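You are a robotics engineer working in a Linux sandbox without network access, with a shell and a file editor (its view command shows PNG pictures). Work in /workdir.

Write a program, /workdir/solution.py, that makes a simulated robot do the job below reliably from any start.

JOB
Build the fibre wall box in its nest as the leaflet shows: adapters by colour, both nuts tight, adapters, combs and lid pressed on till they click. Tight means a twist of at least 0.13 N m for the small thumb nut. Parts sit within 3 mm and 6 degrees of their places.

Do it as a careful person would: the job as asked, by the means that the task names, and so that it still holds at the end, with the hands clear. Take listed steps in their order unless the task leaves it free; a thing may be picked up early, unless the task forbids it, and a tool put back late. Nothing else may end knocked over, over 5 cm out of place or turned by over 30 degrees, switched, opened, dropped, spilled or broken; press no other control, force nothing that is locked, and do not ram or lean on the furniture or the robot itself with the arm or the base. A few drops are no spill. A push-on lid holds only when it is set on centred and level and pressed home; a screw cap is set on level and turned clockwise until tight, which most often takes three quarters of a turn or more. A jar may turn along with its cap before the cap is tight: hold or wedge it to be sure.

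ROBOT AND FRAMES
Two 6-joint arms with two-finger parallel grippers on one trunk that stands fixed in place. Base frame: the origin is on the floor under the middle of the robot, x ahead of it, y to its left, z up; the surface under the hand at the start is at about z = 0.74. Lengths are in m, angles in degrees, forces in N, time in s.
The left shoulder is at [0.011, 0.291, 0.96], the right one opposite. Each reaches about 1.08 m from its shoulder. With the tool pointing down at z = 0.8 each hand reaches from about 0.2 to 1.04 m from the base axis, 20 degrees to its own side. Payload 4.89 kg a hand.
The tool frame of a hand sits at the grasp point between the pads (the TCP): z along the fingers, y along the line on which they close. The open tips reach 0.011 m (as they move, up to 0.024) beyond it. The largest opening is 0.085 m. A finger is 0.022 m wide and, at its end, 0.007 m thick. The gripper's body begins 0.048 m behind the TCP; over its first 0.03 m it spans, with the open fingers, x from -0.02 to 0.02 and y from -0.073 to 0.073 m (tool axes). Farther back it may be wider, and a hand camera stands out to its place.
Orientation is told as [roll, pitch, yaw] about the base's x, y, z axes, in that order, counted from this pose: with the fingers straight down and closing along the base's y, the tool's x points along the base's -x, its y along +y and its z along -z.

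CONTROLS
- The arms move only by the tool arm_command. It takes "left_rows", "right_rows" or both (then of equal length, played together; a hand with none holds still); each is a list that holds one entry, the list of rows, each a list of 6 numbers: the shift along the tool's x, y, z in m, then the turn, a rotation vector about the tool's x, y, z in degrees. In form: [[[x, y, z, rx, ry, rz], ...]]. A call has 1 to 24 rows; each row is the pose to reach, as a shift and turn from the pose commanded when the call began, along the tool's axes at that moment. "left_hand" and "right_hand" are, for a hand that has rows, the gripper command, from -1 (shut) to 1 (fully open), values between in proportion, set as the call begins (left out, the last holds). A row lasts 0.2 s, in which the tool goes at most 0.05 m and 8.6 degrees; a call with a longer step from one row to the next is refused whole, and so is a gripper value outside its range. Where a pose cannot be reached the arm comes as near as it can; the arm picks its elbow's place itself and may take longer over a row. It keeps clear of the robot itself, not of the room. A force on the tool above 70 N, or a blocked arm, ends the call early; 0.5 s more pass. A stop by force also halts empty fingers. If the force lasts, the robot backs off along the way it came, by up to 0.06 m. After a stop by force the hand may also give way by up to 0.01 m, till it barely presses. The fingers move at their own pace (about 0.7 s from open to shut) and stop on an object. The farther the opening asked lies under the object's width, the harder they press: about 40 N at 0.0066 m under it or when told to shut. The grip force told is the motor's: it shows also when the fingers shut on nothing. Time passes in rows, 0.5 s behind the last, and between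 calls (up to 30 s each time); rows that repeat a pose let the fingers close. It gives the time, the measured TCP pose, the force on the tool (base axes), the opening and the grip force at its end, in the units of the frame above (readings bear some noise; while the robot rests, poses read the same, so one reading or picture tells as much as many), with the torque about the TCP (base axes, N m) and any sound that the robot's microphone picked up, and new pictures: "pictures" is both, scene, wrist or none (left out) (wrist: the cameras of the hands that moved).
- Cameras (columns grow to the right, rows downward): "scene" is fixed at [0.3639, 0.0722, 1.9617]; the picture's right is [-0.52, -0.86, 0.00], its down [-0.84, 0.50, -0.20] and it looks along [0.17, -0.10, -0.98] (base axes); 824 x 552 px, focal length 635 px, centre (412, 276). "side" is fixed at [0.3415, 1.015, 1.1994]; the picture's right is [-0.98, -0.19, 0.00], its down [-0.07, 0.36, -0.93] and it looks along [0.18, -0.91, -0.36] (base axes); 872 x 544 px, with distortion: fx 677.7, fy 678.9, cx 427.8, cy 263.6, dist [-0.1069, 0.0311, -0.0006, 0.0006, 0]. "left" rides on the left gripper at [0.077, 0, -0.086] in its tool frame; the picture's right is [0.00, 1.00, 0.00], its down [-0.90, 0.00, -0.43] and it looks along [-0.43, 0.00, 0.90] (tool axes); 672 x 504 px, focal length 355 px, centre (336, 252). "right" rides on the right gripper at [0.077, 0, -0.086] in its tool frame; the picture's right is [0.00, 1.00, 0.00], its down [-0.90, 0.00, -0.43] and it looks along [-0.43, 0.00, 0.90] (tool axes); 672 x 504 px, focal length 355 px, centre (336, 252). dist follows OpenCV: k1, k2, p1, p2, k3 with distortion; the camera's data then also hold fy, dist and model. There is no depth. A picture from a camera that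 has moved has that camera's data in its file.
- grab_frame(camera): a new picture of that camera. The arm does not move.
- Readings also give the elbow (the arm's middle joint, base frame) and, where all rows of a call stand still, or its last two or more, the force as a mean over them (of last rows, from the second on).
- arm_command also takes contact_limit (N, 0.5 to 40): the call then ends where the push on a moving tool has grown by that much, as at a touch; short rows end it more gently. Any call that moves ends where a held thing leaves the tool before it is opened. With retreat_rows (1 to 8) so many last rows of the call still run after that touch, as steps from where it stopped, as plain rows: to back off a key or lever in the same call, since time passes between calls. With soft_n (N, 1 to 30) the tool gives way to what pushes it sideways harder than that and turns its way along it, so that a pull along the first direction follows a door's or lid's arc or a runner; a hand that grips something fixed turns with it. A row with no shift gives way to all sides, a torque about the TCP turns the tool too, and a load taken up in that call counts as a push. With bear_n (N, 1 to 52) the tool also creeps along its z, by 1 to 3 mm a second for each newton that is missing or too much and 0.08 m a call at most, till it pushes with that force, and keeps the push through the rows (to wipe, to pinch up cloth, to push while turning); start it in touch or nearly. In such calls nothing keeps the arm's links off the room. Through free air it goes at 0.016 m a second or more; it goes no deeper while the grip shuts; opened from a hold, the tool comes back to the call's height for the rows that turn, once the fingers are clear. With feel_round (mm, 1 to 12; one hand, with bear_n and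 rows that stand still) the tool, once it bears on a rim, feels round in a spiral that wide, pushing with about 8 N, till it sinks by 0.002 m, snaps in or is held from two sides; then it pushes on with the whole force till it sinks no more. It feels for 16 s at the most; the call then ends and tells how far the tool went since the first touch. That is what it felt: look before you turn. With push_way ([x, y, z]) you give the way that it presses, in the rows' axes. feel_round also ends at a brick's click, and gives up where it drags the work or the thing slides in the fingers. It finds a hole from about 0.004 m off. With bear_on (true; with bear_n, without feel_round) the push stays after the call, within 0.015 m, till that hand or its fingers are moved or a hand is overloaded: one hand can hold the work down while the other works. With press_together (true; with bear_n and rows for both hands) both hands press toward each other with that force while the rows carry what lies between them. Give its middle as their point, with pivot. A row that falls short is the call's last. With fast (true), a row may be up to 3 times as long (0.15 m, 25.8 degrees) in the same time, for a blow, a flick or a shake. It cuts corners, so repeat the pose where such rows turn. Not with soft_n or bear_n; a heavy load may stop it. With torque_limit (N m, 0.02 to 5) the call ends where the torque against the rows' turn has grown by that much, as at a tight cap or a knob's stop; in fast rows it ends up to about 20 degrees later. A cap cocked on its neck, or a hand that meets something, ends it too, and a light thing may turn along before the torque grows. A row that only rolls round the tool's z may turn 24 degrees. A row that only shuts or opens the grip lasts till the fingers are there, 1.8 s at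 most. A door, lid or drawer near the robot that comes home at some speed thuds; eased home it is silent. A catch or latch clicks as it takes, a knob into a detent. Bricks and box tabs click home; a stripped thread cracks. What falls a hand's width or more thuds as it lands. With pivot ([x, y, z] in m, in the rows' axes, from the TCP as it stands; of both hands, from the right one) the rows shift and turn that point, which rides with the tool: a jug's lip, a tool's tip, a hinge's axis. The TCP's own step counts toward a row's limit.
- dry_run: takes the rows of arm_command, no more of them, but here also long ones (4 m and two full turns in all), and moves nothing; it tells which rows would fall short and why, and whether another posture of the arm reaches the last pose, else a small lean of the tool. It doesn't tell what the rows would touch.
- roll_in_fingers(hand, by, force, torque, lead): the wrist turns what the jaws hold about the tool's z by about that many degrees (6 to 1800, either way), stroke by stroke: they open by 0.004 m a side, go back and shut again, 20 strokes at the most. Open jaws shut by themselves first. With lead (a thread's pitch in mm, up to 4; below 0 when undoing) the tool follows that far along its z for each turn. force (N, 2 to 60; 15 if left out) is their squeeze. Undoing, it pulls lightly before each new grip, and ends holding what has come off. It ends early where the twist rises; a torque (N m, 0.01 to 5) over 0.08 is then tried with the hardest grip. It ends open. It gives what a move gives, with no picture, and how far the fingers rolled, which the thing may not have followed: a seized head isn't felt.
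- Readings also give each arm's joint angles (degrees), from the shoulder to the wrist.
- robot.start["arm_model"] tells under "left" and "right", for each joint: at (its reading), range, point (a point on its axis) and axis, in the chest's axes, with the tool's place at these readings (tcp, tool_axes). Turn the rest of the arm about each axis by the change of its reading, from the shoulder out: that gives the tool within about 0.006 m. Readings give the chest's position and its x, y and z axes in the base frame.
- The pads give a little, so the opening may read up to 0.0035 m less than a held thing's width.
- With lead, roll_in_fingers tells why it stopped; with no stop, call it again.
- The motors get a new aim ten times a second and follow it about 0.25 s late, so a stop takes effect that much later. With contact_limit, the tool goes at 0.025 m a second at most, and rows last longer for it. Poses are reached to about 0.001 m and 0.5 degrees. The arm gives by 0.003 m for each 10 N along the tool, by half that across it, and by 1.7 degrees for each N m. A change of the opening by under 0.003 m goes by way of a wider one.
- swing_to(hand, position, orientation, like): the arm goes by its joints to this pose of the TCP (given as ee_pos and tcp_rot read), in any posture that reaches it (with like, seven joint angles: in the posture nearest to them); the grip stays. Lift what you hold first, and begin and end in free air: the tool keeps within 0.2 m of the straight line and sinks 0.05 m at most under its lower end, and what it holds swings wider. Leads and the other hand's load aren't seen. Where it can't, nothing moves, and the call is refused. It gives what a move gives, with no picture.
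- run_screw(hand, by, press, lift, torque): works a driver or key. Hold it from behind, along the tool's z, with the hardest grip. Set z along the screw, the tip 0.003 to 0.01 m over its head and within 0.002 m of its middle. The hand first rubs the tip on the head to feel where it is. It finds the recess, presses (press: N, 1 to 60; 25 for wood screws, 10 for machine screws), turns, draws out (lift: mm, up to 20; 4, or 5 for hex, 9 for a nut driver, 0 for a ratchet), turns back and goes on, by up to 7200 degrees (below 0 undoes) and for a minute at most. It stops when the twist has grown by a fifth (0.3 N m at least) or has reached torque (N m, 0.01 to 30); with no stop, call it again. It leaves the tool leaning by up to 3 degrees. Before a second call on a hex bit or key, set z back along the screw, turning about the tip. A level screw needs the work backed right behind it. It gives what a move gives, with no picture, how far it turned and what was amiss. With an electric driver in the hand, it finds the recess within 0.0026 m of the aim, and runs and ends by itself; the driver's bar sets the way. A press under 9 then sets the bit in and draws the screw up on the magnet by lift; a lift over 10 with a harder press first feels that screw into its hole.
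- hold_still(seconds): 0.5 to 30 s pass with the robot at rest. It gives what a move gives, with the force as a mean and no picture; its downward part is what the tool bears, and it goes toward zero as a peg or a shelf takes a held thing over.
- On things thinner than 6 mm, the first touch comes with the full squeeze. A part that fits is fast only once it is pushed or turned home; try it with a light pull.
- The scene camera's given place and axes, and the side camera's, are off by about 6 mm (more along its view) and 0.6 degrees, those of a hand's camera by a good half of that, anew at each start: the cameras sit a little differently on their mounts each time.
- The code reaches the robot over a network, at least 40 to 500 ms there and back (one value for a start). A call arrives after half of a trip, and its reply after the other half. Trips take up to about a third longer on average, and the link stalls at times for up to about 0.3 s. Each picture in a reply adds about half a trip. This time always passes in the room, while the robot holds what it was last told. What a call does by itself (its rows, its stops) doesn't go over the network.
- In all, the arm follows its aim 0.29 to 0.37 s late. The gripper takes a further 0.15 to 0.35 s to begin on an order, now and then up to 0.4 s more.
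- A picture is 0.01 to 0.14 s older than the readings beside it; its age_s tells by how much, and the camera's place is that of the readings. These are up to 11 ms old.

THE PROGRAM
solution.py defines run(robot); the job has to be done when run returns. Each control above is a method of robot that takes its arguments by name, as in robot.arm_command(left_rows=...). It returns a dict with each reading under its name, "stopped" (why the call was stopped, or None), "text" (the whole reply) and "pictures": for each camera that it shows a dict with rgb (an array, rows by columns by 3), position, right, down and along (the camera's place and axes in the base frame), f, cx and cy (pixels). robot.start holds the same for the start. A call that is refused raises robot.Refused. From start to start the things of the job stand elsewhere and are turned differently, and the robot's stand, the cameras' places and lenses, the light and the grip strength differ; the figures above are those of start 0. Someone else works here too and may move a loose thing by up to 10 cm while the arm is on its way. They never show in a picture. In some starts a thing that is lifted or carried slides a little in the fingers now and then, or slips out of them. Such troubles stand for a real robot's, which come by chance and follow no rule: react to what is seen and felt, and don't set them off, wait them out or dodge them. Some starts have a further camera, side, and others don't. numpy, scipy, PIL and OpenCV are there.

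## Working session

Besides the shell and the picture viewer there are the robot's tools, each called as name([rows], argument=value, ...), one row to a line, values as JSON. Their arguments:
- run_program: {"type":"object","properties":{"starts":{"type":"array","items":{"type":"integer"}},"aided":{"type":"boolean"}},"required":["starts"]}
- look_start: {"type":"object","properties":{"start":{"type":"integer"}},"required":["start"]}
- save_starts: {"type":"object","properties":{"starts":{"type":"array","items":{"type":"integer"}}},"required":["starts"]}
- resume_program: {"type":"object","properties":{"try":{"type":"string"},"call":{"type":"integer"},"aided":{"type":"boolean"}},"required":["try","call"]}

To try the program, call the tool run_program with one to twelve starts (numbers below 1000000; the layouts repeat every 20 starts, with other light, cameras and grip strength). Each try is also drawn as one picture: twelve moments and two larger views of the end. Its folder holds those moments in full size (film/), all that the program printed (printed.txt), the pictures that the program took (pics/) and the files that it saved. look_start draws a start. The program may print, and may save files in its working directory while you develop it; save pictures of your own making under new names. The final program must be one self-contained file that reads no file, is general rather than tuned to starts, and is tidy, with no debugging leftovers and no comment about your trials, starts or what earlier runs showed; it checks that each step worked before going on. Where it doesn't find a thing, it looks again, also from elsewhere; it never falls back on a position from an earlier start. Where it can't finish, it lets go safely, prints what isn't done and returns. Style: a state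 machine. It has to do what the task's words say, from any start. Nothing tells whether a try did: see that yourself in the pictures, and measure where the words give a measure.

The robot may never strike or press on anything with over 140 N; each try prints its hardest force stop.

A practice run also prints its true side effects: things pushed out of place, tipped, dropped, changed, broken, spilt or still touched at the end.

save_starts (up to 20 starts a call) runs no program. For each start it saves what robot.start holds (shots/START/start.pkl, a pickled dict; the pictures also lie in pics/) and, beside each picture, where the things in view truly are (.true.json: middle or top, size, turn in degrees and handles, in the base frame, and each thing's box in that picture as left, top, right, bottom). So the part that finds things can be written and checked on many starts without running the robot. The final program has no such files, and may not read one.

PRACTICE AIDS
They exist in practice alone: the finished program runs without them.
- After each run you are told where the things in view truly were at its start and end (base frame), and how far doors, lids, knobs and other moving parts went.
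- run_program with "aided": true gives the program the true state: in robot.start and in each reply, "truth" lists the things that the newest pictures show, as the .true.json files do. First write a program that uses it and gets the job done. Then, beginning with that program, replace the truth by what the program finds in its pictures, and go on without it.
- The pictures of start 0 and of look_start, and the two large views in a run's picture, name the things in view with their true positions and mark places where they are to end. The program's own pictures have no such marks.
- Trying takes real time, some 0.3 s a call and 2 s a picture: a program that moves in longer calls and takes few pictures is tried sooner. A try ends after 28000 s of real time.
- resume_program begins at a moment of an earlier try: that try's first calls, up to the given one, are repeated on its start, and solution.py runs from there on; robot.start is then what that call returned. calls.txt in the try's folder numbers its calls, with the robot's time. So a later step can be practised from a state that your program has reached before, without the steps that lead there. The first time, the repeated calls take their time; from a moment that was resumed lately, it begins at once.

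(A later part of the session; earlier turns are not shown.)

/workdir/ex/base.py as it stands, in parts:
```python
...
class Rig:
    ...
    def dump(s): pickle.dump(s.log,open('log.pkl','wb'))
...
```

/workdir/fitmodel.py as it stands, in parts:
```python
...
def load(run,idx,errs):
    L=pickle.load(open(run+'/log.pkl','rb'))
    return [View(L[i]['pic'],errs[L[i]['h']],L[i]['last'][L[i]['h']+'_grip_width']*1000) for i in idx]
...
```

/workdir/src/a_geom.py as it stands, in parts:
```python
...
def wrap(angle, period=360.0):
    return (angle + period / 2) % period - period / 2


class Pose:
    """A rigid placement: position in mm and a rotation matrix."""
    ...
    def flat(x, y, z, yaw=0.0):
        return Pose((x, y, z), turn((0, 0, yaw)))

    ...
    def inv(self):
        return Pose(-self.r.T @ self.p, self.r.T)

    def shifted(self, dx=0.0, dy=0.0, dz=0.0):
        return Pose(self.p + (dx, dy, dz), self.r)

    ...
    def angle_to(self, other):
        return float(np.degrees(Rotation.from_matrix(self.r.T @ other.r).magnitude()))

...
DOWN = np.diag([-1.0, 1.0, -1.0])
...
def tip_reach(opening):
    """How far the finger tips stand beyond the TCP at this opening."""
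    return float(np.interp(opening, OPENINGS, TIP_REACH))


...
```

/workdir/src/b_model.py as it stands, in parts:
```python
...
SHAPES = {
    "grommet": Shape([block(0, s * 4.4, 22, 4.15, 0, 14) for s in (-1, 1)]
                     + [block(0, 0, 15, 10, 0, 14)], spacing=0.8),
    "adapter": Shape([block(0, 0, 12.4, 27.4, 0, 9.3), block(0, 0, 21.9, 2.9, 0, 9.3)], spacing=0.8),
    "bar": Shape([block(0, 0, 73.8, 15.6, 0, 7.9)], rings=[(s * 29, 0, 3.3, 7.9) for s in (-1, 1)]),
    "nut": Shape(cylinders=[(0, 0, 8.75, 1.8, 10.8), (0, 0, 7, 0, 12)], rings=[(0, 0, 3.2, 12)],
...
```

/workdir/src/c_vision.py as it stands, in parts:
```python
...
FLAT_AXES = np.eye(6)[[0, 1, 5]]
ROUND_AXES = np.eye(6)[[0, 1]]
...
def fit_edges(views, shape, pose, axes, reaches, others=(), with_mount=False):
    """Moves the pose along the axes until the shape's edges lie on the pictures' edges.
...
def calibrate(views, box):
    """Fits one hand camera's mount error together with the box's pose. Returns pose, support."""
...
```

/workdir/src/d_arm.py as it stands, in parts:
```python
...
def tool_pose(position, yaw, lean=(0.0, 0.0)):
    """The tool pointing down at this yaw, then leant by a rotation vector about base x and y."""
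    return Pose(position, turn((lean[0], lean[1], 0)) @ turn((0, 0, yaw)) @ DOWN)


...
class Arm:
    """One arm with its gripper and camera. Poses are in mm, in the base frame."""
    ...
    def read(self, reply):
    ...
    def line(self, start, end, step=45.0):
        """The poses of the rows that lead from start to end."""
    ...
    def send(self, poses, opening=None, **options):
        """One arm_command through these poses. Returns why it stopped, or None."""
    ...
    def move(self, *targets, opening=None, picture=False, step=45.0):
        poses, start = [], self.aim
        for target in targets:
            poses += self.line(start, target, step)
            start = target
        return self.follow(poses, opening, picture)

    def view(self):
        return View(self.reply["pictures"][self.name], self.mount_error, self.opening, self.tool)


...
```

View /workdir/start0/pics/000_scene.png

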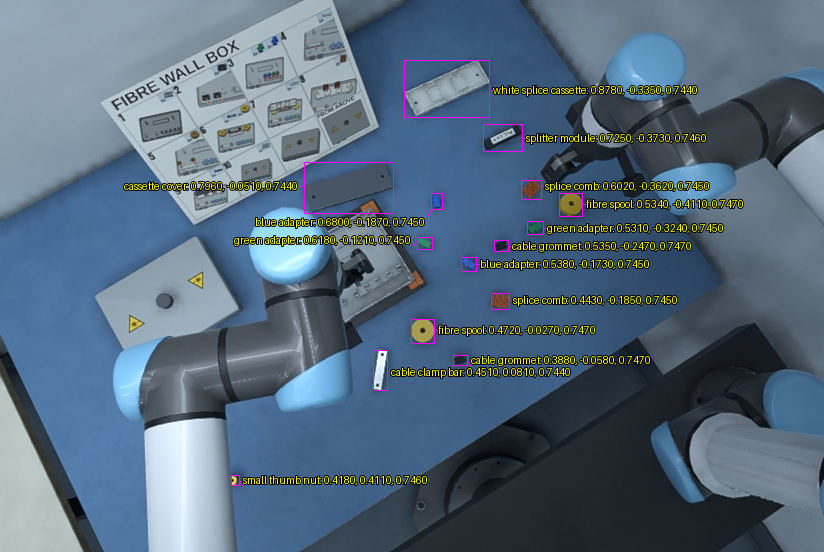

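```bash
cd /workdir && cat runs/004_start2/printed.txt; ls runs/004_start2 runs/004_start2/pics; python3 -c "
import json
d=json.load(open('shots/2/pics/000_scene.true.json'))
print(json.dumps(d)[:2500])"
```

```text
[799.3   49.77 740.  ] -0.10464106668682405
True [-2.8  -1.69  1.5 ] 0.1; True [ 0.   -0.73  0.9 ] 0.13; True [-0.24  0.09 -0.2 ] 0.25; True [ 0.45 -0.01  0.2 ] 0.2; True [ 0.1  -0.21  0.3 ] 0.26; 
 left [797.11  45.29 739.8 ] 0.04 0.86 [-2.7  -3.01 -2.    0.15  0.09  0.11]
True [ 0.2   0.71 -2.5 ] 0.1; True [ 0.5   0.77 -0.1 ] 0.1; True [ 0.96  0.59 -0.6 ] 0.18; True [ 0.45  0.79 -0.6 ] 0.14; True [-0.2  -0.01 -0.1 ] 0.11; 
 right [796.72  44.85 740.13] 0.1 0.93 [ 2.28  1.13 -0.61 -0.22 -0.17  0.05]
runs/004_start2:
calls.txt
film
film.png
log.pkl
pics
printed.txt
solution.py

runs/004_start2/pics:
000_left.json
000_left.png
000_right.json
000_right.png
000_scene.json
000_scene.png
000_side.json
000_side.png
001_left.json
001_left.png
002_left.json
002_left.png
003_left.json
003_left.png
006_right.json
006_right.png
007_right.json
007_right.png
009_right.json
009_right.png
011_left.json
011_left.png
013_left.json
013_left.png
014_left.json
014_left.png
018_left.json
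018_left.png
019_left.json
019_left.png
022_right.json
022_right.png
023_right.json
023_right.png
025_right.json
025_right.png
028_right.json
028_right.png
031_right.json
031_right.png
{"time_s": 0.0, "things": [{"name": "cable grommet", "centre": [0.631, 0.106, 0.747], "size": [0.022, 0.013, 0.014], "yaw": 109.0, "tilt": 0, "foot_top_z": [0.74, 0.754], "box": [322, 318, 336, 328]}, {"name": "cable grommet", "centre": [0.925, -0.466, 0.747], "size": [0.022, 0.013, 0.014], "yaw": 19.0, "tilt": 0, "foot_top_z": [0.74, 0.754], "box": [699, 256, 712, 271]}, {"name": "fibre spool", "centre": [0.805, -0.353, 0.747], "size": [0.044, 0.044, 0.014], "yaw": 1.0, "tilt": 0, "foot_top_z": [0.74, 0.754], "box": [609, 295, 638, 323]}, {"name": "fibre spool", "centre": [0.701, -0.152, 0.747], "size": [0.044, 0.044, 0.014], "yaw": -77.0, "tilt": 0, "foot_top_z": [0.74, 0.754], "box": [476, 317, 504, 344]}, {"name": "splitter module", "centre": [0.799, -0.473, 0.746], "size": [0.08, 0.02, 0.013], "yaw": -20.0, "tilt": 0, "foot_top_z": [0.74, 0.753], "box": [673, 312, 712, 358]}, {"name": "cable clamp bar", "centre": [0.686, 0.267, 0.744], "size": [0.074, 0.016, 0.008], "yaw": -136.0, "tilt": 0, "foot_top_z": [0.74, 0.748], "box": [237, 243, 263, 285]}, {"name": "white splice cassette", "centre": [1.049, -0.29, 0.744], "size": [0.17, 0.056, 0.009], "yaw": 161.0, "tilt": 0, "foot_top_z": [0.74, 0.749], "box": [581, 123, 662, 215]}, {"name": "cassette cover", "centre": [0.954, 0.013, 0.744], "size": [0.17, 0.056, 0.009], "yaw": -102.0, "tilt": 0, "foot_top_z": [0.74, 0.749], "box": [391, 130, 491, 203]}, {"name": "blue adapter", "centre": [0.92, -0.122, 0.745], "size": [0.022, 0.027, 0.009], "yaw": 41.0, "tilt": 0, "foot_top_z": [0.74, 0.749], "box": [501, 199, 518, 213]}, {"name": "blue adapter",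 "centre": [0.814, -0.285, 0.745], "size": [0.022, 0.027, 0.009], "yaw": 131.0, "tilt": 0, "foot_top_z": [0.74, 0.749], "box": [578, 283, 593, 301]}, {"name": "green adapter", "centre": [0.634, -0.21, 0.745], "size": [0.022, 0.027, 0.009], "yaw": 118.0, "tilt": 0, "foot_top_z": [0.74, 0.749], "box": [505, 371, 519, 390]}, {"name": "green adapter", "centre": [0.865, -0.175, 0.745], "size": [0.022, 0.027, 0.009], "yaw": -96.0, "tilt": 0, "foot_top_z": [0.74, 0.749], "box": [524, 236, 537, 254]}, {"name": "small thumb nut", "centre": [0.668, 0.377, 0.746], "size": [0.018, 0.018, 0.012], "yaw": -108.0, "tilt": 0, "foot_top_z": [0.74, 0.752], "box": [180, 248, 192, 259]}, {"name": "small thumb nut", "centre": [0.582, 0.341, 0.746], "size": [0.018, 0.018, 0.012], "yaw": -130.0, "tilt": 0, "foot_top_z": [0.74, 0.752]}, {"name": "splice comb", "centre": [0.525, -0.148, 0.7
```

```bash
cd /workdir && cat > mk.sh <<'EOF'
#!/bin/bash
# usage: mk.sh file...   (appended after the library part)
cd /workdir && cat src/a_geom.py src/b_model.py src/c_vision.py src/d_arm.py "$@" > solution.py && python3 -c "import solution"
EOF
chmod +x mk.sh
cat > ex/e4.py <<'EOF'

import pickle
LOG=[]
def rec(tag,arm,v,**k):
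    LOG.append(dict(tag=tag,h=arm.name,pic=arm.reply['pictures'][arm.name],tool=(v.tool.p,v.tool.r),opening=v.opening,me=arm.mount_error.copy(),**k)); return v
def snap(arm,tag,**k):
    arm.send([arm.aim],pictures='wrist'); return rec(tag,arm,arm.view(),**k)
def settle(arm,T,tol=0.35,n=4):
    for i in range(n):
        arm.send(arm.line(arm.aim,T)+[T]*1); arm.aim=arm.tool
        e=arm.tool.p-T.p
        if np.hypot(*e[:2])<tol and abs(e[2])<1: break
    print('  settle',i+1,e,round(arm.tool.angle_to(T),2))
NAMES={'cable grommet':'grommet','fibre spool':'spool','splitter module':'splitter','cable clamp bar':'bar','white splice cassette':'cassette','cassette cover':'cover','blue adapter':'blue adapter','green adapter':'green adapter','small thumb nut':'nut','splice comb':'comb'}
# name, seat, yaw, tip, width, entry
STEPS=[('grommet',(-83.5,42,10),90,3,13,14),('grommet',(-83.5,76,10),90,3,13,14),
 ('blue adapter',(-50,-12,15.8),90,1.5,27.4,10),('blue adapter',(-50,-36,15.8),90,1.5,27.4,10),('green adapter',(-50,-60,15.8),90,1.5,27.4,10),('green adapter',(-50,-84,15.8),90,1.5,27.4,10),
 ('bar',(-50,59,16),90,1.5,15.6,19),('nut',(-50,30,24),0,4,17.6,11)]
def st(a,tag,S=None):
    r=a.reply
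    print('  ',tag,'t',r['t'],'d',(S.inv()@a.tool).p*(-1,1,-1) if S else '', 'F',a.force,'T',r[a.name+'_torque'],'w',round(a.opening,1),'g',a.squeeze,r['stopped'],[ (k,r[k]) for k in r if 'sound' in k])
def run(robot):
    np.set_printoptions(precision=2,suppress=True)
    arms=[Arm(robot,'left'),Arm(robot,'right')]
    park={a.name:tool_pose((440,430 if a.side>0 else -350,1020),0) for a in arms}
    for a in arms: a.move(park[a.name])
    truth=robot.arm_command(left_rows=[[[0]*6]],pictures='both')['truth']
    if isinstance(truth,dict): truth=truth['things']
    parts=[[NAMES[t['name']],Pose.flat(t['centre'][0]*1000,t['centre'][1]*1000,740,t['yaw']+(90 if t['name']=='splice comb' else 0))] for t in truth if t['name'] in NAMES]
    print([(n,p.p[:2]) for n,p in parts])
    box=Pose.flat(647,44.6,740)
    for a in arms:
        vs=[]
        for x,y,z,yaw,lean in ((-10,0,150,0,(0,0)),(-30,0,110,0,(0,-25)),(-20,-30,85,-90,(0,0)),(-20,30,85,90,(0,0)),(-20,0,110,90*a.side,(-22*a.side,0))):
            a.move(tool_pose(box((x,y,z)),yaw+box.yaw,lean))
            vs.append(snap(a,'cal'))
        a.box,sup=calibrate(vs,box); print(a.name,a.box.p,round(a.box.yaw,2),round(sup,2),a.mount_error)
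        a.move(a.aim.shifted(dz=60),park[a.name])
    last=None
    try:
      for name,seat,yaw,tip,width,entry in STEPS:
        kind=name.split()[-1]; sh=SHAPES[kind]
        part=[p for p in parts if p[0]==name][0]; parts.remove(part); P=part[1]
        a=arms[0] if P.p[1]>50 else arms[1]
        if last is not None and last is not a: last.move(last.aim.shifted(dz=80),park[last.name])
        last=a
        P=Pose.flat(P.p[0],P.p[1],a.box.p[2],0 if kind=='nut' else wrap(P.yaw,180))
        print(name,a.name,P.p,P.yaw)
        G=Pose((0,0,tip+tip_reach(width)),DOWN)
        a.move((P@G).shifted(dz=60),(P@G).shifted(dz=25),opening=width+16)
        v=snap(a,'pre '+name,P=(P.p,P.r))
        P2,sup=fit_edges([v],sh,P,ROUND_AXES if kind in('nut','spool') else FLAT_AXES,(6,4,3,2,1.5))
        print('  fit',P2.p-P.p,round(P2.yaw-P.yaw,2),round(sup,2)); P=P2
        settle(a,P@G)
        a.send([a.aim]*4,opening=0); st(a,'closed',P@G)
        held=a.tool.inv()@P; print('  held',held.p)
        held=Pose((held.p[0],0,held.p[2]),DOWN)
        snap(a,'closed '+name,held=(held.p,held.r))
        S=a.box@Pose.flat(*seat,yaw*a.side)@held.inv()
        a.move(a.aim.shifted(dz=60),S.shifted(dz=50),S.shifted(dz=entry+4))
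        settle(a,S.shifted(dz=entry+3))
        v=snap(a,'above '+name,held=(held.p,held.r)); st(a,'above',S)
        for dz in (entry-3,entry/2-2,0):
            a.send(a.line(a.aim,S.shifted(dz=dz),1.5)+[S.shifted(dz=dz)]*2,contact_limit=12); st(a,'down',S)
            if a.reply['stopped']: print(a.reply['text']); break
        if kind=='nut':
            a.send([a.aim]*5,bear_n=4); st(a,'bear4',S); snap(a,'nut on')
            for i in range(4):
                r=robot.roll_in_fingers(hand=a.name,by=360,force=15,torque=0.17,lead=1.0); a.read(r); a.aim=a.tool; print(r['text']); st(a,'roll',S)
                snap(a,'nut rolled')
                if r['stopped']: break
        else:
            for f in ((8,16,28,40) if kind=='adapter' else (8,)):
                a.send([a.aim]*8,bear_n=f); st(a,'bear%d'%f,S)
                if f==8 or 'click' in a.reply['text']: print(a.reply['text'])
                if 'click' in a.reply['text']: break
            snap(a,'in '+name)
        a.send([a.aim]*3,opening=width+8); st(a,'open',S)
        a.move(a.aim.shifted(dz=30)); snap(a,'after '+name)
        a.move(a.aim.shifted(dz=25))
    finally:
        pickle.dump(LOG,open('log.pkl','wb'))
EOF
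./mk.sh ex/e4.py
```

```text
(no output)
```

run_program(starts=[0], aided=true)

```text
start 0: the program ran to its end; ended at 505 s after 228 calls; force stops 1, the hardest at 70 N; side effects: none; picture: runs/006_start0/film.png
truly, at the start (base frame, m): cable grommet middle [0.388, -0.058, 0.747], turned 78.0 degrees; cable grommet middle [0.535, -0.247, 0.747], turned -106.0 degrees; fibre spool middle [0.472, -0.027, 0.747], turned 103.0 degrees; fibre spool middle [0.534, -0.411, 0.747], turned 31.0 degrees; splitter module middle [0.725, -0.373, 0.746], turned 86.0 degrees; cable clamp bar middle [0.451, 0.081, 0.744], turned 140.0 degrees; white splice cassette middle [0.878, -0.335, 0.744], turned -95.0 degrees; cassette cover middle [0.796, -0.051, 0.744], turned -104.0 degrees; blue adapter middle [0.68, -0.187, 0.745], turned -114.0 degrees; blue adapter middle [0.538, -0.173, 0.745], turned 112.0 degrees; green adapter middle [0.531, -0.324, 0.745], turned 179.0 degrees; green adapter middle [0.618, -0.121, 0.745], turned -59.0 degrees; small thumb nut middle [0.644, 0.393, 0.746], turned -126.0 degrees; small thumb nut middle [0.418, 0.411, 0.746], turned 50.0 degrees; splice comb middle [0.443, -0.185, 0.745], turned -41.0 degrees; splice comb middle [0.602, -0.362, 0.745], turned -165.0 degrees
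truly, at the end (base frame, m): cable grommet middle [0.563, 0.087, 0.757], turned -89.0 degrees; cable grommet middle [0.563, 0.121, 0.757], turned 90.0 degrees; fibre spool middle [0.472, -0.027, 0.747], turned 103.0 degrees; fibre spool middle [0.534, -0.411, 0.747], turned 31.0 degrees; splitter module middle [0.725, -0.373, 0.746], turned 86.0 degrees; cable clamp bar middle [0.597, 0.103, 0.76], turned -90.0 degrees; white splice cassette middle [0.878, -0.335, 0.744], turned -95.0 degrees; cassette cover middle [0.796, -0.051, 0.744], turned -104.0 degrees; blue adapter middle [0.597, 0.033, 0.761], turned 90.0 degrees; blue adapter middle [0.492, -0.087, 0.745], turned 95.0 degrees; green adapter middle [0.597, -0.015, 0.761], turned 90.0 degrees; green adapter middle [0.597, -0.039, 0.761], turned -90.0 degrees; small thumb nut middle [0.597, 0.075, 0.772], turned -132.0 degrees; small thumb nut middle [0.418, 0.411, 0.746], turned 50.0 degrees; splice comb middle [0.443, -0.185, 0.745], turned -41.0 degrees; splice comb middle [0.602, -0.362, 0.745], turned -165.0 degrees
ht_wrist_force: [-0.5, 0.4, 0.5]
right_mean force: [0.14, 0.11, 0.1]
right_torque: [-0.02, -0.01, -0.02]
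right_grip_width: 0.0362
right_grip_force: 0.0
right_joint angles: [-9.7, -14.4, 0.0, 123.1, 108.4, 90.3, -9.8]
right_elbow: [-0.0462, -0.394, 1.3695]
chest position: [-0.0001, 0.0001, 0.9599]
chest axes: [[1.0, 0.0, 0.0], [0.0, 1.0, 0.0], [0.0, 0.0, 1.0]]
stops so far: 1, the hardest at 70 N
fingers rolled: 360.0
strokes: 4
   roll t 436.8 d [0.47 0.33 3.4 ] F [-0.1   0.26  0.15] T [0.02, -0.01, -0.01] w 27.3 g 0.3 None []
t: 467.8
left_ee_pos: [0.5972, 0.0752, 0.7955]
left_tcp_rot: [-0.9, 0.4, 0.3]
left_wrist_force: [-0.5, -0.5, -0.3]
left_mean force: [0.05, 0.05, -0.01]
left_torque: [0.01, 0.01, 0.0]
left_grip_width: 0.0264
left_grip_force: 0.1
left_joint angles: [20.2, 34.6, 0.0, 99.4, 133.9, 89.0, 20.5]
left_elbow: [0.2839, 0.333, 1.3095]
right_ee_pos: [0.4419, -0.3505, 1.0039]
right_tcp_rot: [-0.2, 0.3, 0.1]
right_wrist_force: [0.6, 0.4, 0.9]
right_mean force: [0.03, 0.09, 0.05]
right_torque: [0.02, 0.04, -0.01]
right_grip_width: 0.0362
right_grip_force: 0.0
right_joint angles: [-9.7, -14.4, 0.0, 123.1, 108.4, 90.3, -9.8]
right_elbow: [-0.0462, -0.394, 1.3695]
chest position: [-0.0001, 0.0001, 0.9599]
chest axes: [[1.0, 0.0, 0.0], [0.0, 1.0, 0.0], [0.0, 0.0, 1.0]]
stops so far: 1, the hardest at 70 N
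fingers rolled: 360.0
strokes: 4
   roll t 467.8 d [0.07 0.43 2.9 ] F [ 0.05  0.05 -0.01] T [0.01, 0.01, 0.0] w 26.4 g 0.1 None []
t: 498.5
left_ee_pos: [0.5973, 0.0753, 0.7948]
left_tcp_rot: [-1.5, 0.2, 0.5]
left_wrist_force: [-0.6, -0.5, 0.0]
left_mean force: [0.12, -0.26, 0.08]
left_torque: [-0.02, 0.01, -0.01]
left_grip_width: 0.0275
left_grip_force: 0.1
left_joint angles: [20.0, 34.5, 0.0, 99.8, 134.6, 88.5, 20.5]
left_elbow: [0.2861, 0.3318, 1.3117]
right_ee_pos: [0.4419, -0.3505, 1.0039]
right_tcp_rot: [-0.2, 0.3, 0.1]
right_wrist_force: [0.1, 0.7, 1.4]
right_mean force: [-0.08, -0.08, 0.18]
right_torque: [-0.02, 0.01, 0.01]
right_grip_width: 0.0362
right_grip_force: 0.0
right_joint angles: [-9.7, -14.4, 0.0, 123.1, 108.4, 90.3, -9.8]
right_elbow: [-0.0462, -0.394, 1.3695]
chest position: [-0.0001, 0.0001, 0.9599]
chest axes: [[1.0, 0.0, 0.0], [0.0, 1.0, 0.0], [0.0, 0.0, 1.0]]
stops so far: 1, the hardest at 70 N
fingers rolled: 360.0
strokes: 4
   roll t 498.5 d [0.17 0.53 2.2 ] F [ 0.12 -0.26  0.08] T [-0.02, 0.01, -0.01] w 27.5 g 0.1 None []
   open t 501.6 d [0.17 0.63 2.2 ] F [ 0.17 -0.03  0.01] T [0.02, -0.05, -0.03] w 25.9 g 0.1 None []
```

```bash
cd /workdir && grep -v -E '^(left_|right_|chest|stops so|t:)' runs/006_start0/printed.txt | cut -c1-260
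```

```text
[('grommet', array([388., -58.])), ('grommet', array([ 535., -247.])), ('spool', array([472., -27.])), ('spool', array([ 534., -411.])), ('splitter', array([ 725., -373.])), ('bar', array([451.,  81.])), ('cassette', array([ 878., -335.])), ('cover', array([79
left [646.94  44.8  740.07] 0.03 0.9 [ 3.68  0.98 -6.5   0.05  0.48 -0.19]
right [647.03  45.37 740.47] 0.12 0.89 [ 1.29  1.64  0.3  -0.32 -0.1  -0.12]
grommet right [388.   -58.   740.47] 78.0
  fit [0.02 0.16 0.  ] 0.35 0.95
  settle 4 [ 0.08 -0.26 -0.27] 0.05
   closed t 74.1 d [-0.24 -0.13 -0.27] F [ 0.12  0.2  -0.02] T [0.0, -0.02, 0.0] w 12.7 g 39.5 None []
  held [-0.24  0.13 26.93]
  settle 4 [ 0.56  0.57 -0.6 ] 0.26
   above t 87.4 d [-0.66  0.56 16.5 ] F [-0.48 -0.05 -0.26] T [-0.01, -0.03, 0.02] w 12.7 g 39.8 None []
   down t 89.4 d [ 0.33 -0.24 11.2 ] F [ 0.28 -0.13 -0.22] T [-0.02, 0.0, -0.02] w 12.7 g 39.3 None []
   down t 91.4 d [0.13 0.06 5.2 ] F [-0.13  0.03 -0.26] T [0.0, 0.02, 0.03] w 12.7 g 39.9 None []
   down t 93.3 d [0.13 0.06 0.5 ] F [ 0.06 -0.11  0.09] T [-0.01, -0.01, 0.0] w 12.7 g 40.0 None []
   bear8 t 95.7 d [ 0.04  0.26 -0.  ] F [-2.08 -1.8   7.67] T [-0.03, 0.03, -0.01] w 12.7 g 39.7 None []
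right joints allow a turn about the tool's z of: [50.0, -300.0]
   open t 98.7 d [0.04 0.36 0.1 ] F [ 0.05 -0.08  0.33] T [-0.01, -0.04, 0.0] w 20.6 g 0.0 None []
grommet right [ 535.   -247.    740.47] 74.0
  fit [0.04 0.81 0.  ] 0.25 0.88
  settle 4 [-0.14  0.39 -0.07] 0.25
   closed t 115.7 d [ 0.27  0.11 -0.07] F [-0.12  0.13  0.08] T [0.0, 0.01, 0.0] w 13.0 g 40.1 None []
  held [ 0.31 -0.21 27.13]
  settle 3 [-0.07 -0.28 -0.2 ] 0.16
   above t 127.7 d [ 0.28 -0.07 16.8 ] F [-0.13  0.01  0.07] T [0.06, 0.0, -0.02] w 12.7 g 39.4 None []
   down t 129.7 d [-0.02 -0.77 12.6 ] F [-0.42 -1.01  3.81] T [0.03, 0.02, 0.0] w 12.7 g 40.1 None []
   down t 131.6 d [-0.42 -0.47  5.1 ] F [ 0.26 -0.12  0.08] T [-0.02, -0.03, 0.01] w 12.7 g 39.8 None []
   down t 133.6 d [-0.22 -0.37  0.5 ] F [ 0.31 -0.08 -0.04] T [-0.01, -0.01, 0.01] w 12.7 g 39.5 None []
   bear8 t 136.0 d [-0.22 -0.37 -0.5 ] F [-1.03 -2.08  7.44] T [-0.05, -0.02, 0.01] w 12.7 g 40.2 None []
right joints allow a turn about the tool's z of: [40.0, -300.0]
   open t 139.2 d [-0.22 -0.27 -0.5 ] F [-0.09  0.07  0.43] T [-0.03, -0.04, -0.02] w 20.9 g 0.1 None []
blue adapter right [ 680.   -187.    740.47] 66.0
  fit [0.12 1.08 0.  ] 0.7 0.94
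  settle 4 [-0.42  0.12  0.03] 0.49
   closed t 155.0 d [0.04 0.47 0.03] F [0.03 0.14 0.12] T [-0.01, 0.01, 0.02] w 27.4 g 40.0 None []
  held [-0.05 -0.38 25.23]
  settle 2 [-0.15  0.28  0.3 ] 0.18
   above t 165.6 d [-0.18 -0.15 13.3 ] F [0.1  0.25 0.03] T [0.01, -0.01, -0.03] w 27.4 g 39.6 None []
   down t 167.8 d [-0.38 -0.05  6.7 ] F [ 0.05 -0.09  0.21] T [0.0, -0.02, -0.02] w 27.4 g 40.2 None []
   down t 169.6 d [0.02 0.35 2.2 ] F [-0.3   0.   -0.03] T [-0.02, 0.0, -0.03] w 27.4 g 39.7 None []
   down t 171.2 d [ 0.12  0.05 -0.  ] F [-0.13 -0.87  2.03] T [0.03, 0.03, 0.01] w 27.4 g 39.9 None []
   bear8 t 173.5 d [ 0.12  0.05 -0.  ] F [-1.28 -1.33  7.37] T [-0.01, 0.04, 0.03] w 27.4 g 39.4 None []
right joints allow a turn about the tool's z of: [50.0, -290.0]
   bear16 t 175.9 d [ 0.12  0.05 -0.  ] F [-3.46 -2.73 15.11] T [-0.06, 0.17, 0.02] w 27.4 g 39.6 None []
   bear28 t 178.3 d [-0.08  0.25 -1.  ] F [-6.26 -4.73 25.79] T [-0.11, 0.19, -0.02] w 27.4 g 40.0 None []
   bear40 t 180.6 d [-0.98  0.35 -7.8 ] F [-7.59 -3.89 34.84] T [-0.11, 0.3, -0.01] w 27.4 g 39.7 None []
   open t 184.2 d [-0.98  0.35 -7.7 ] F [ 0.09  0.1  -0.04] T [-0.02, 0.0, 0.01] w 36.0 g 0.0 None []
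blue adapter right [ 538.   -173.    740.47] -68.00000000000001
  fit [-0.77  1.19  0.  ] -2.87 0.03
  settle 4 [-0.23  0.51  0.43] 0.27
   closed t 197.0 d [-0.56 -0.05  0.43] F [0.05 0.11 0.11] T [-0.01, -0.01, 0.01] w 0.0 g 32.4 None []
  held [-0.56  0.05 25.63]
  settle 3 [-0.2  -0.23 -0.1 ] 0.48
   above t 204.8 d [ 0.22 -0.3  12.8 ] F [0.12 0.13 0.21] T [0.01, 0.03, -0.02] w 0.0 g 31.7 None []
   down t 206.9 d [ 0.23 -0.1   7.4 ] F [0.06 0.09 0.61] T [0.05, -0.01, 0.0] w 0.0 g 30.0 None []
   down t 208.6 d [ 0.23 -0.1   7.2 ] F [-1.7  -1.39  8.32] T [-0.07, 0.03, -0.05] w 0.0 g 29.7 None []
   down t 210.2 d [ 0.23 -0.1   7.  ] F [-3.61 -2.32 15.27] T [-0.03, 0.05, 0.04] w 0.0 g 30.6 None []
   bear8 t 212.6 d [ 0.13 -0.1   7.2 ] F [-0.7  -2.35  9.  ] T [-0.06, 0.0, 0.03] w 0.0 g 30.4 None []
right joints allow a turn about the tool's z of: [50.0, -290.0]
   bear16 t 214.9 d [ 0.13 -0.1   7.  ] F [-2.1  -3.22 14.84] T [-0.11, 0.05, 0.03] w 0.0 g 30.2 None []
   bear28 t 217.3 d [ 0.23 -0.1   6.7 ] F [-4.63 -5.45 26.62] T [-0.15, 0.1, 0.01] w 0.0 g 30.0 None []
   bear40 t 219.6 d [ 0.23 -0.    6.4 ] F [-7.33 -7.73 38.7 ] T [-0.17, 0.21, 0.01] w 0.0 g 30.1 None []
   open t 223.4 d [0.13 0.1  7.5 ] F [0.08 0.24 0.06] T [0.02, 0.01, -0.04] w 36.1 g 0.1 None []
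green adapter right [ 531.   -324.    740.47] -1.0
  fit [ 0.16 -0.28  0.  ] -0.53 0.89
  settle 4 [ 0.04 -1.52 -3.57] 0.28
   closed t 238.6 d [-0.01 -1.72 -1.87] F [-0.62 -0.06  4.38] T [0.0, -0.02, 0.04] w 27.1 g 39.7 None []
  held [-0.05  1.72 23.33]
  settle 3 [-0.05  0.19 -0.8 ] 0.41
   above t 248.0 d [-0.19 -0.05 12.2 ] F [ 0.16 -0.27  0.02] T [-0.01, 0.01, -0.01] w 27.1 g 40.1 None []
   down t 250.0 d [ 0.41 -0.35  7.7 ] F [0.03 0.13 0.05] T [0.0, -0.04, 0.01] w 27.1 g 39.5 None []
   down t 251.8 d [ 0.41 -0.35  3.5 ] F [ 0.07  0.29 -0.11] T [0.0, 0.04, 0.04] w 27.1 g 39.8 None []
   down t 253.3 d [ 0.41 -0.55  1.1 ] F [-0.06 -0.08  1.62] T [-0.01, 0.0, 0.01] w 27.1 g 39.7 None []
   bear8 t 255.7 d [ 0.61 -0.55  0.3 ] F [-1.17 -0.88  6.73] T [-0.02, 0.06, 0.0] w 27.1 g 39.8 None []
right joints allow a turn about the tool's z of: [60.0, -290.0]
heard: snap
   bear16 t 258.1 d [ 0.61 -0.55  0.2 ] F [-3.27 -2.53 15.44] T [-0.05, 0.14, 0.0] w 27.1 g 39.5 None []
   bear28 t 260.4 d [ 0.61 -0.45  0.2 ] F [-6.21 -4.26 26.48] T [-0.06, 0.14, 0.01] w 27.1 g 39.9 None []
   bear40 t 262.8 d [-0.39 -0.25 -5.9 ] F [-8.27 -4.55 35.5 ] T [-0.12, 0.34, -0.03] w 27.1 g 39.6 None []
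   open t 266.4 d [-0.18  0.25 -5.8 ] F [ 0.02 -0.09  0.05] T [0.0, 0.05, -0.01] w 36.2 g 0.1 None []
green adapter right [ 618.   -121.    740.47] -59.00000000000001
  fit [0.44 0.55 0.  ] -0.05 0.92
  settle 4 [-0.44  0.45 -3.57] 0.27
   closed t 280.2 d [-0.49 -0.33 -1.87] F [-0.91 -0.31  3.64] T [-0.03, 0.07, 0.01] w 27.4 g 39.7 None []
  held [-0.49  0.33 23.33]
  settle 4 [-0.6   0.04 -0.1 ] 0.1
   above t 289.2 d [-0.04 -0.6  12.8 ] F [ 0.06 -0.03  0.03] T [-0.01, -0.03, 0.01] w 27.4 g 39.7 None []
   down t 291.2 d [-0.04 -0.7   7.4 ] F [0.04 0.27 0.25] T [0.01, 0.02, 0.01] w 27.4 g 39.8 None []
   down t 293.0 d [ 0.46 -0.2   3.1 ] F [-0.21  0.28  0.15] T [0.0, 0.0, 0.02] w 27.4 g 39.8 None []
   down t 294.6 d [-0.04 -0.1   0.3 ] F [-0.22 -0.07  1.25] T [0.04, 0.04, 0.01] w 27.4 g 40.3 None []
   bear8 t 296.9 d [-0.04 -0.    0.2 ] F [-2.33 -1.35  7.31] T [0.0, 0.04, 0.04] w 27.4 g 39.5 None []
right joints allow a turn about the tool's z of: [60.0, -280.0]
   bear16 t 299.3 d [-0.04  0.1   0.2 ] F [-4.4  -2.65 14.95] T [-0.06, 0.12, -0.02] w 27.4 g 39.9 None []
   bear28 t 301.7 d [-0.14  0.2   0.2 ] F [-7.4  -4.38 27.06] T [-0.11, 0.23, -0.03] w 27.4 g 39.3 None []
   bear40 t 304.0 d [-0.64  0.3  -6.  ] F [-8.93 -3.62 34.97] T [-0.04, 0.24, -0.01] w 27.4 g 39.5 None []
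   open t 307.7 d [-0.64  0.3  -5.9 ] F [-0.01 -0.09 -0.17] T [-0.04, -0.02, 0.0] w 36.2 g 0.0 None []
bar left [451.    81.   740.07] -40.0
  fit [-0.46 -0.74  0.  ] 0.45 0.95
  settle 3 [-0.34 -0.06 -0.07] 0.2
   closed t 323.6 d [-0.14 -0.2   0.03] F [ 0.01  0.03 -0.26] T [-0.03, -0.04, -0.01] w 16.2 g 39.9 None []
  held [-0.19  0.16 25.73]
  settle 3 [0.29 0.12 0.4 ] 0.36
   above t 334.0 d [ 0.22 -0.29 22.4 ] F [-0.16  0.21 -0.08] T [0.01, -0.02, -0.02] w 16.2 g 39.4 None []
   down t 336.2 d [ 0.22  0.61 15.8 ] F [-0.07  0.12 -0.38] T [0.02, -0.01, 0.0] w 16.2 g 39.7 None []
   down t 338.6 d [0.12 0.71 7.8 ] F [-0.14 -0.06 -0.19] T [0.04, -0.02, -0.01] w 16.2 g 39.8 None []
   down t 340.8 d [0.02 0.81 0.2 ] F [ 0.    0.11 -0.18] T [0.0, 0.03, -0.02] w 16.2 g 39.4 None []
   bear8 t 343.1 d [ 0.02  0.51 -0.1 ] F [-1.5   1.18  7.09] T [-0.2, 0.07, -0.05] w 16.2 g 39.2 None []
left joints allow a turn about the tool's z of: [280.0, -60.0]
   open t 346.4 d [-0.08  0.51 -0.1 ] F [-0.05  0.03 -0.07] T [0.02, -0.02, 0.01] w 24.2 g 0.0 None []
nut left [644.   393.   740.07] -0.0
  fit [ 0.7  -0.66  0.  ] 0.0 0.8
  settle 4 [ 0.3  -0.54  0.26] 0.22
   closed t 360.8 d [ 0.3  -0.54  0.36] F [-0.2  -0.09  0.26] T [0.03, 0.01, 0.0] w 17.3 g 39.7 None []
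  held [ 0.2   0.59 28.53]
  settle 2 [-0.13  0.03 -0.1 ] 0.2
   above t 368.0 d [-0.13  0.03 13.9 ] F [ 0.02  0.29 -0.14] T [-0.03, 0.01, 0.03] w 17.3 g 39.7 None []
   down t 370.0 d [-0.33  0.03  8.9 ] F [ 0.71  0.17 -0.06] T [-0.01, -0.01, 0.02] w 17.3 g 39.9 None []
   down t 371.8 d [-0.13  0.13  4.8 ] F [1.38 0.36 0.48] T [-0.08, -0.01, -0.03] w 17.3 g 39.3 None []
   down t 373.6 d [-0.13  0.13  4.8 ] F [ 0.95 -0.53  8.85] T [-0.06, 0.01, 0.0] w 17.3 g 40.1 None []
   bear4 t 375.3 d [-0.13  0.13  4.8 ] F [ 1.87 -0.7   4.89] T [-0.07, -0.01, 0.03] w 17.3 g 40.1 None []
fingers rolled: 360.0
strokes: 4
   roll t 406.0 d [-0.53  0.03  3.9 ] F [-0.17 -0.05 -0.02] T [-0.01, 0.0, -0.02] w 27.3 g 0.1 None []
fingers rolled: 360.0
strokes: 4
   roll t 436.8 d [0.47 0.33 3.4 ] F [-0.1   0.26  0.15] T [0.02, -0.01, -0.01] w 27.3 g 0.3 None []
fingers rolled: 360.0
strokes: 4
   roll t 467.8 d [0.07 0.43 2.9 ] F [ 0.05  0.05 -0.01] T [0.01, 0.01, 0.0] w 26.4 g 0.1 None []
fingers rolled: 360.0
strokes: 4
   roll t 498.5 d [0.17 0.53 2.2 ] F [ 0.12 -0.26  0.08] T [-0.02, 0.01, -0.01] w 27.5 g 0.1 None []
   open t 501.6 d [0.17 0.63 2.2 ] F [ 0.17 -0.03  0.01] T [0.02, -0.05, -0.03] w 25.9 g 0.1 None []
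```

```bash
cd /workdir && grep -n -i -E 'stop|heard|snap' runs/006_start0/calls.txt | cut -c1-250 | head; head -5 runs/006_start0/calls.txt | cut -c1-300; grep -n "stops so far" runs/006_start0/printed.txt | head -3; sed -n 8,40p runs/006_start0/printed.txt | cut -c1-200; awk 'NR>40 && NR<62' runs/006_start0/calls.txt | cut -c1-120
```

```text
1 2.6 s arm_command
2 4.0 s arm_command
3 5.0 s arm_command
4 8.2 s arm_command
5 9.2 s arm_command
142:stops so far: 1, the hardest at 70 N
181:stops so far: 1, the hardest at 70 N
219:stops so far: 1, the hardest at 70 N
  held [-0.24  0.13 26.93]
  settle 4 [ 0.56  0.57 -0.6 ] 0.26
   above t 87.4 d [-0.66  0.56 16.5 ] F [-0.48 -0.05 -0.26] T [-0.01, -0.03, 0.02] w 12.7 g 39.8 None []
   down t 89.4 d [ 0.33 -0.24 11.2 ] F [ 0.28 -0.13 -0.22] T [-0.02, 0.0, -0.02] w 12.7 g 39.3 None []
   down t 91.4 d [0.13 0.06 5.2 ] F [-0.13  0.03 -0.26] T [0.0, 0.02, 0.03] w 12.7 g 39.9 None []
   down t 93.3 d [0.13 0.06 0.5 ] F [ 0.06 -0.11  0.09] T [-0.01, -0.01, 0.0] w 12.7 g 40.0 None []
   bear8 t 95.7 d [ 0.04  0.26 -0.  ] F [-2.08 -1.8   7.67] T [-0.03, 0.03, -0.01] w 12.7 g 39.7 None []
t: 95.7
left_ee_pos: [0.4397, 0.4301, 1.0207]
left_tcp_rot: [0.1, 0.0, 0.3]
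left_wrist_force: [0.1, 0.2, 0.5]
left_mean force: [-0.09, -0.07, 0.12]
left_torque: [0.01, 0.01, 0.02]
left_grip_width: 0.0852
left_grip_force: 0.0
left_joint angles: [-22.1, -16.7, 0.0, 122.1, 105.5, 90.1, -21.8]
left_elbow: [-0.0481, 0.3655, 1.367]
right_ee_pos: [0.5637, 0.0874, 0.7774]
right_tcp_rot: [0.0, 0.0, -89.6]
right_wrist_force: [-1.7, -2.4, 8.7]
right_mean force: [-2.08, -1.8, 7.67]
right_torque: [-0.03, 0.03, -0.01]
right_grip_width: 0.0127
right_grip_force: 39.7
right_joint angles: [34.4, 44.3, 0.0, 84.4, 128.6, 90.0, 124.0]
right_elbow: [0.3006, -0.2454, 1.2653]
right joints allow a turn about the tool's z of: [50.0, -300.0]
chest position: [-0.0002, -0.0001, 0.96]
chest axes: [[1.0, 0.0, 0.0002], [0.0, 1.0, 0.0001], [-0.0002, -0.0001, 1.0]]
   open t 98.7 d [0.04 0.36 0.1 ] F [ 0.05 -0.08  0.33] T [-0.01, -0.04, 0.0] w 20.6 g 0.0 None []
grommet right [ 535.   -247.    740.47] 74.0
  fit [0.04 0.81 0.  ] 0.25 0.88
  settle 4 [-0.14  0.39 -0.07] 0.25
41 85.3 s arm_command
42 86.5 s arm_command
43 87.4 s arm_command
44 89.4 s arm_command
45 91.4 s arm_command
46 93.3 s arm_command
47 95.7 s arm_command
48 96.7 s arm_command
49 98.7 s arm_command
50 99.7 s arm_command
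51 100.7 s arm_command
52 101.7 s arm_command
53 106.8 s arm_command
54 107.8 s arm_command
55 108.8 s arm_command
56 110.0 s arm_command
57 111.2 s arm_command
58 112.3 s arm_command
59 113.5 s arm_command
60 115.7 s arm_command
61 116.6 s arm_command
```

View /workdir/runs/006_start0/film.png

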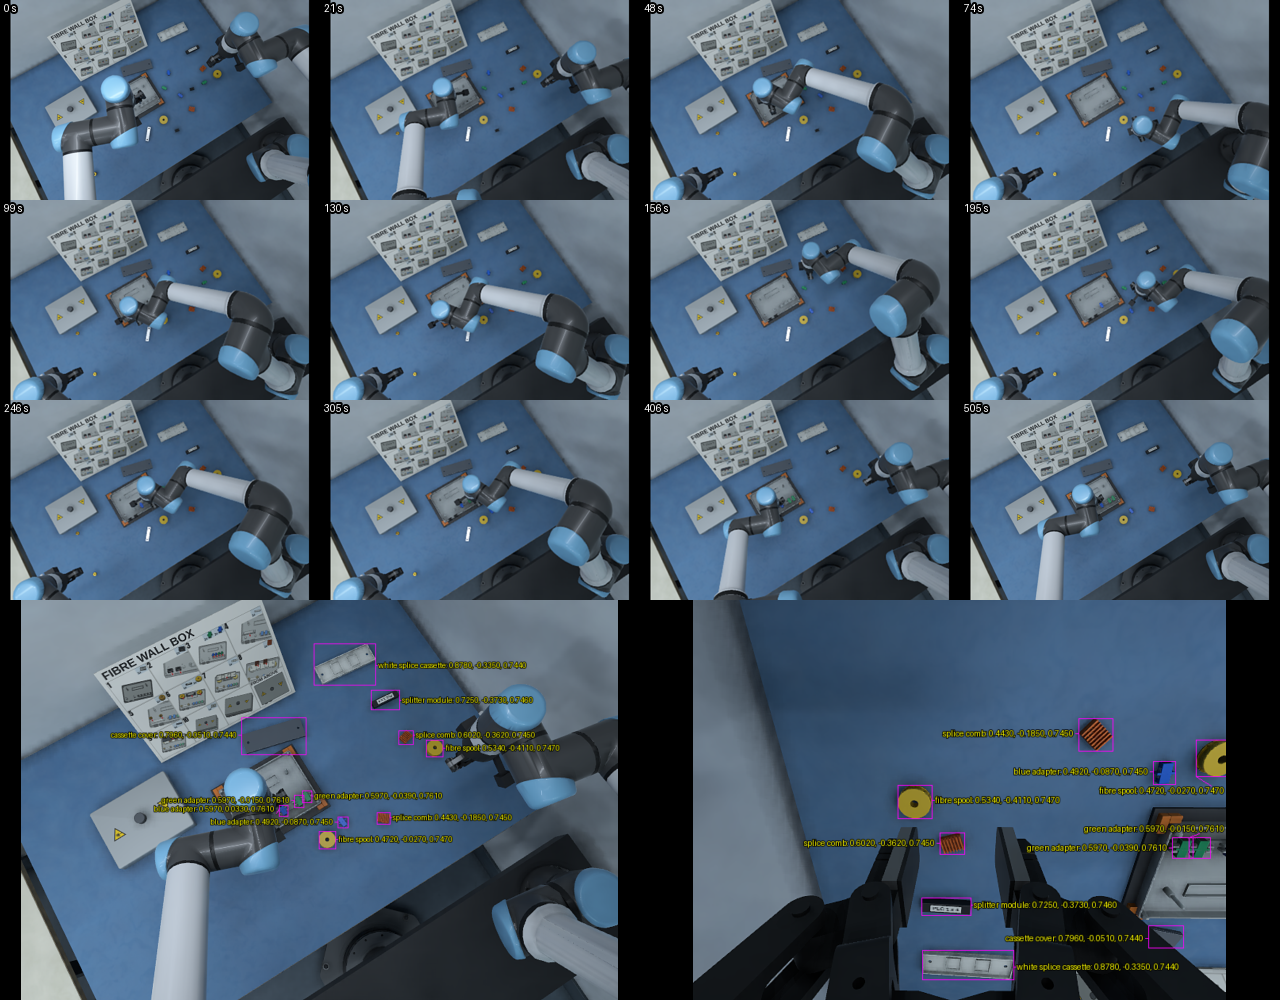

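```bash
cd /workdir && python3 -c "
import pickle,numpy as np
np.set_printoptions(precision=2,suppress=True)
L=pickle.load(open('runs/006_start0/log.pkl','rb'))
for i,e in enumerate(L[10:],10): print(i,e['tag'],e['tool'][0],round(e['opening'],1), e.get('P',[''])[0])
"; sed -n 100,160p runs/006_start0/calls.txt | tr '\n' ';'; grep -n -B3 -A3 "heard" runs/006_start0/printed.txt
```

```text
10 pre grommet [387.3 -57.8 793.4] 28.9 [388.   -58.   740.47]
11 closed grommet [388.1 -58.1 767.4] 12.7 
12 above grommet [564.   88.1 793.9] 12.7 
13 in grommet [563.8  87.4 777.4] 12.7 
14 after grommet [562.6  87.6 804.2] 20.6 
15 pre grommet [ 533.7 -247.   789.5] 29.8 [ 535.   -247.    740.47]
16 closed grommet [ 535.  -245.9  767.6] 12.7 
17 above grommet [563.3 120.6 794.4] 12.7 
18 in grommet [563.  121.1 777.1] 12.7 
19 after grommet [562.9 120.9 804.1] 20.9 
20 pre blue adapter [ 679.5 -187.1  785.7] 43.7 [ 680.   -187.    740.47]
21 closed blue adapter [ 679.8 -185.7  765.7] 27.4 
22 above blue adapter [596.9  33.5 794.8] 27.4 
23 in blue adapter [597.4  34.3 773.7] 27.4 
24 after blue adapter [597.5  32.7 786.7] 36.0 
25 pre blue adapter [ 538.3 -174.3  773.9] 44.1 [ 538.   -173.    740.47]
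26 closed blue adapter [ 536.9 -171.3  766. ] 0.0 
27 above blue adapter [596.8   9.6 794.7] 0.0 
28 in blue adapter [597.1   9.6 788.3] 0.0 
29 after blue adapter [597.2   9.7 799.4] 36.1 
30 pre green adapter [ 530.7 -323.1  772.1] 44.0 [ 531.   -324.    740.47]
31 closed green adapter [ 531.1 -326.   763.8] 27.1 
32 above green adapter [597.1 -14.5 791.8] 27.1 
33 in green adapter [596.9 -14.3 773.7] 27.1 
34 after green adapter [597.2 -14.7 786. ] 36.2 
35 pre green adapter [ 618.2 -121.4  773.7] 43.6 [ 618.   -121.    740.47]
36 closed green adapter [ 617.9 -120.2  763.8] 27.4 
37 above green adapter [596.6 -38.2 792.4] 27.4 
38 in green adapter [597.5 -37.6 773.6] 27.4 
39 after green adapter [597.  -38.  785.9] 36.2 
40 pre bar [452.8  80.8 790.8] 31.1 [451.    81.   740.07]
41 closed bar [450.3  80.2 765.8] 16.2 
42 above bar [597.2 103.8 804.2] 16.2 
43 in bar [596.4 103.5 781.7] 16.2 
44 after bar [595.5 104.1 808.6] 24.2 
45 pre nut [644.8 392.8 790.9] 34.0 [644.   393.   740.07]
46 closed nut [645.  391.8 768.6] 17.3 
47 above nut [597.   74.8 806.5] 17.3 
48 nut on [597.   75.  797.4] 17.3 
49 nut rolled [596.6  74.8 796.5] 27.3 
50 nut rolled [597.6  75.1 796. ] 27.3 
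51 nut rolled [597.2  75.2 795.4] 26.4 
52 nut rolled [597.3  75.4 794.8] 27.5 
53 after nut [597.6  75.4 824.4] 25.9 
100 186.1 s arm_command;101 187.2 s arm_command;102 189.1 s arm_command;103 190.1 s arm_command;104 191.3 s arm_command;105 192.5 s arm_command;106 193.7 s arm_command;107 194.8 s arm_command;108 197.0 s arm_command;109 197.9 s arm_command;110 200.4 s arm_command;111 201.6 s arm_command;112 202.7 s arm_command;113 203.9 s arm_command;114 204.8 s arm_command;115 206.9 s arm_command;116 208.6 s arm_command;117 210.2 s arm_command;118 212.6 s arm_command;119 214.9 s arm_command;120 217.3 s arm_command;121 219.6 s arm_command;122 220.6 s arm_command;123 223.4 s arm_command;124 224.4 s arm_command;125 225.4 s arm_command;126 226.4 s arm_command;127 229.8 s arm_command;128 230.8 s arm_command;129 232.7 s arm_command;130 233.8 s arm_command;131 235.0 s arm_command;132 236.4 s arm_command;133 238.6 s arm_command;134 239.5 s arm_command;135 243.3 s arm_command;136 244.5 s arm_command;137 245.7 s arm_command;138 246.8 s arm_command;139 248.0 s arm_command;140 250.0 s arm_command;141 251.8 s arm_command;142 253.3 s arm_command;143 255.7 s arm_command;144 258.1 s arm_command;145 260.4 s arm_command;146 262.8 s arm_command;147 263.7 s arm_command;148 266.4 s arm_command;149 267.5 s arm_command;150 268.4 s arm_command;151 269.5 s arm_command;152 271.4 s arm_command;153 272.4 s arm_command;154 274.4 s arm_command;155 275.6 s arm_command;156 276.8 s arm_command;157 278.0 s arm_command;158 280.2 s arm_command;159 281.2 s arm_command;160 283.6 s arm_command;177-right joints allow a turn about the tool's z of: [60.0, -290.0]
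178-chest position: [-0.0, 0.0, 0.9598]
179-chest axes: [[1.0, 0.0, 0.0002], [0.0, 1.0, 0.0], [-0.0002, 0.0, 1.0]]
180:heard: snap
181-stops so far: 1, the hardest at 70 N
182-   bear16 t 258.1 d [ 0.61 -0.55  0.2 ] F [-3.27 -2.53 15.44] T [-0.05, 0.14, 0.0] w 27.1 g 39.5 None []
183-   bear28 t 260.4 d [ 0.61 -0.45  0.2 ] F [-6.21 -4.26 26.48] T [-0.06, 0.14, 0.01] w 27.1 g 39.9 None []
```

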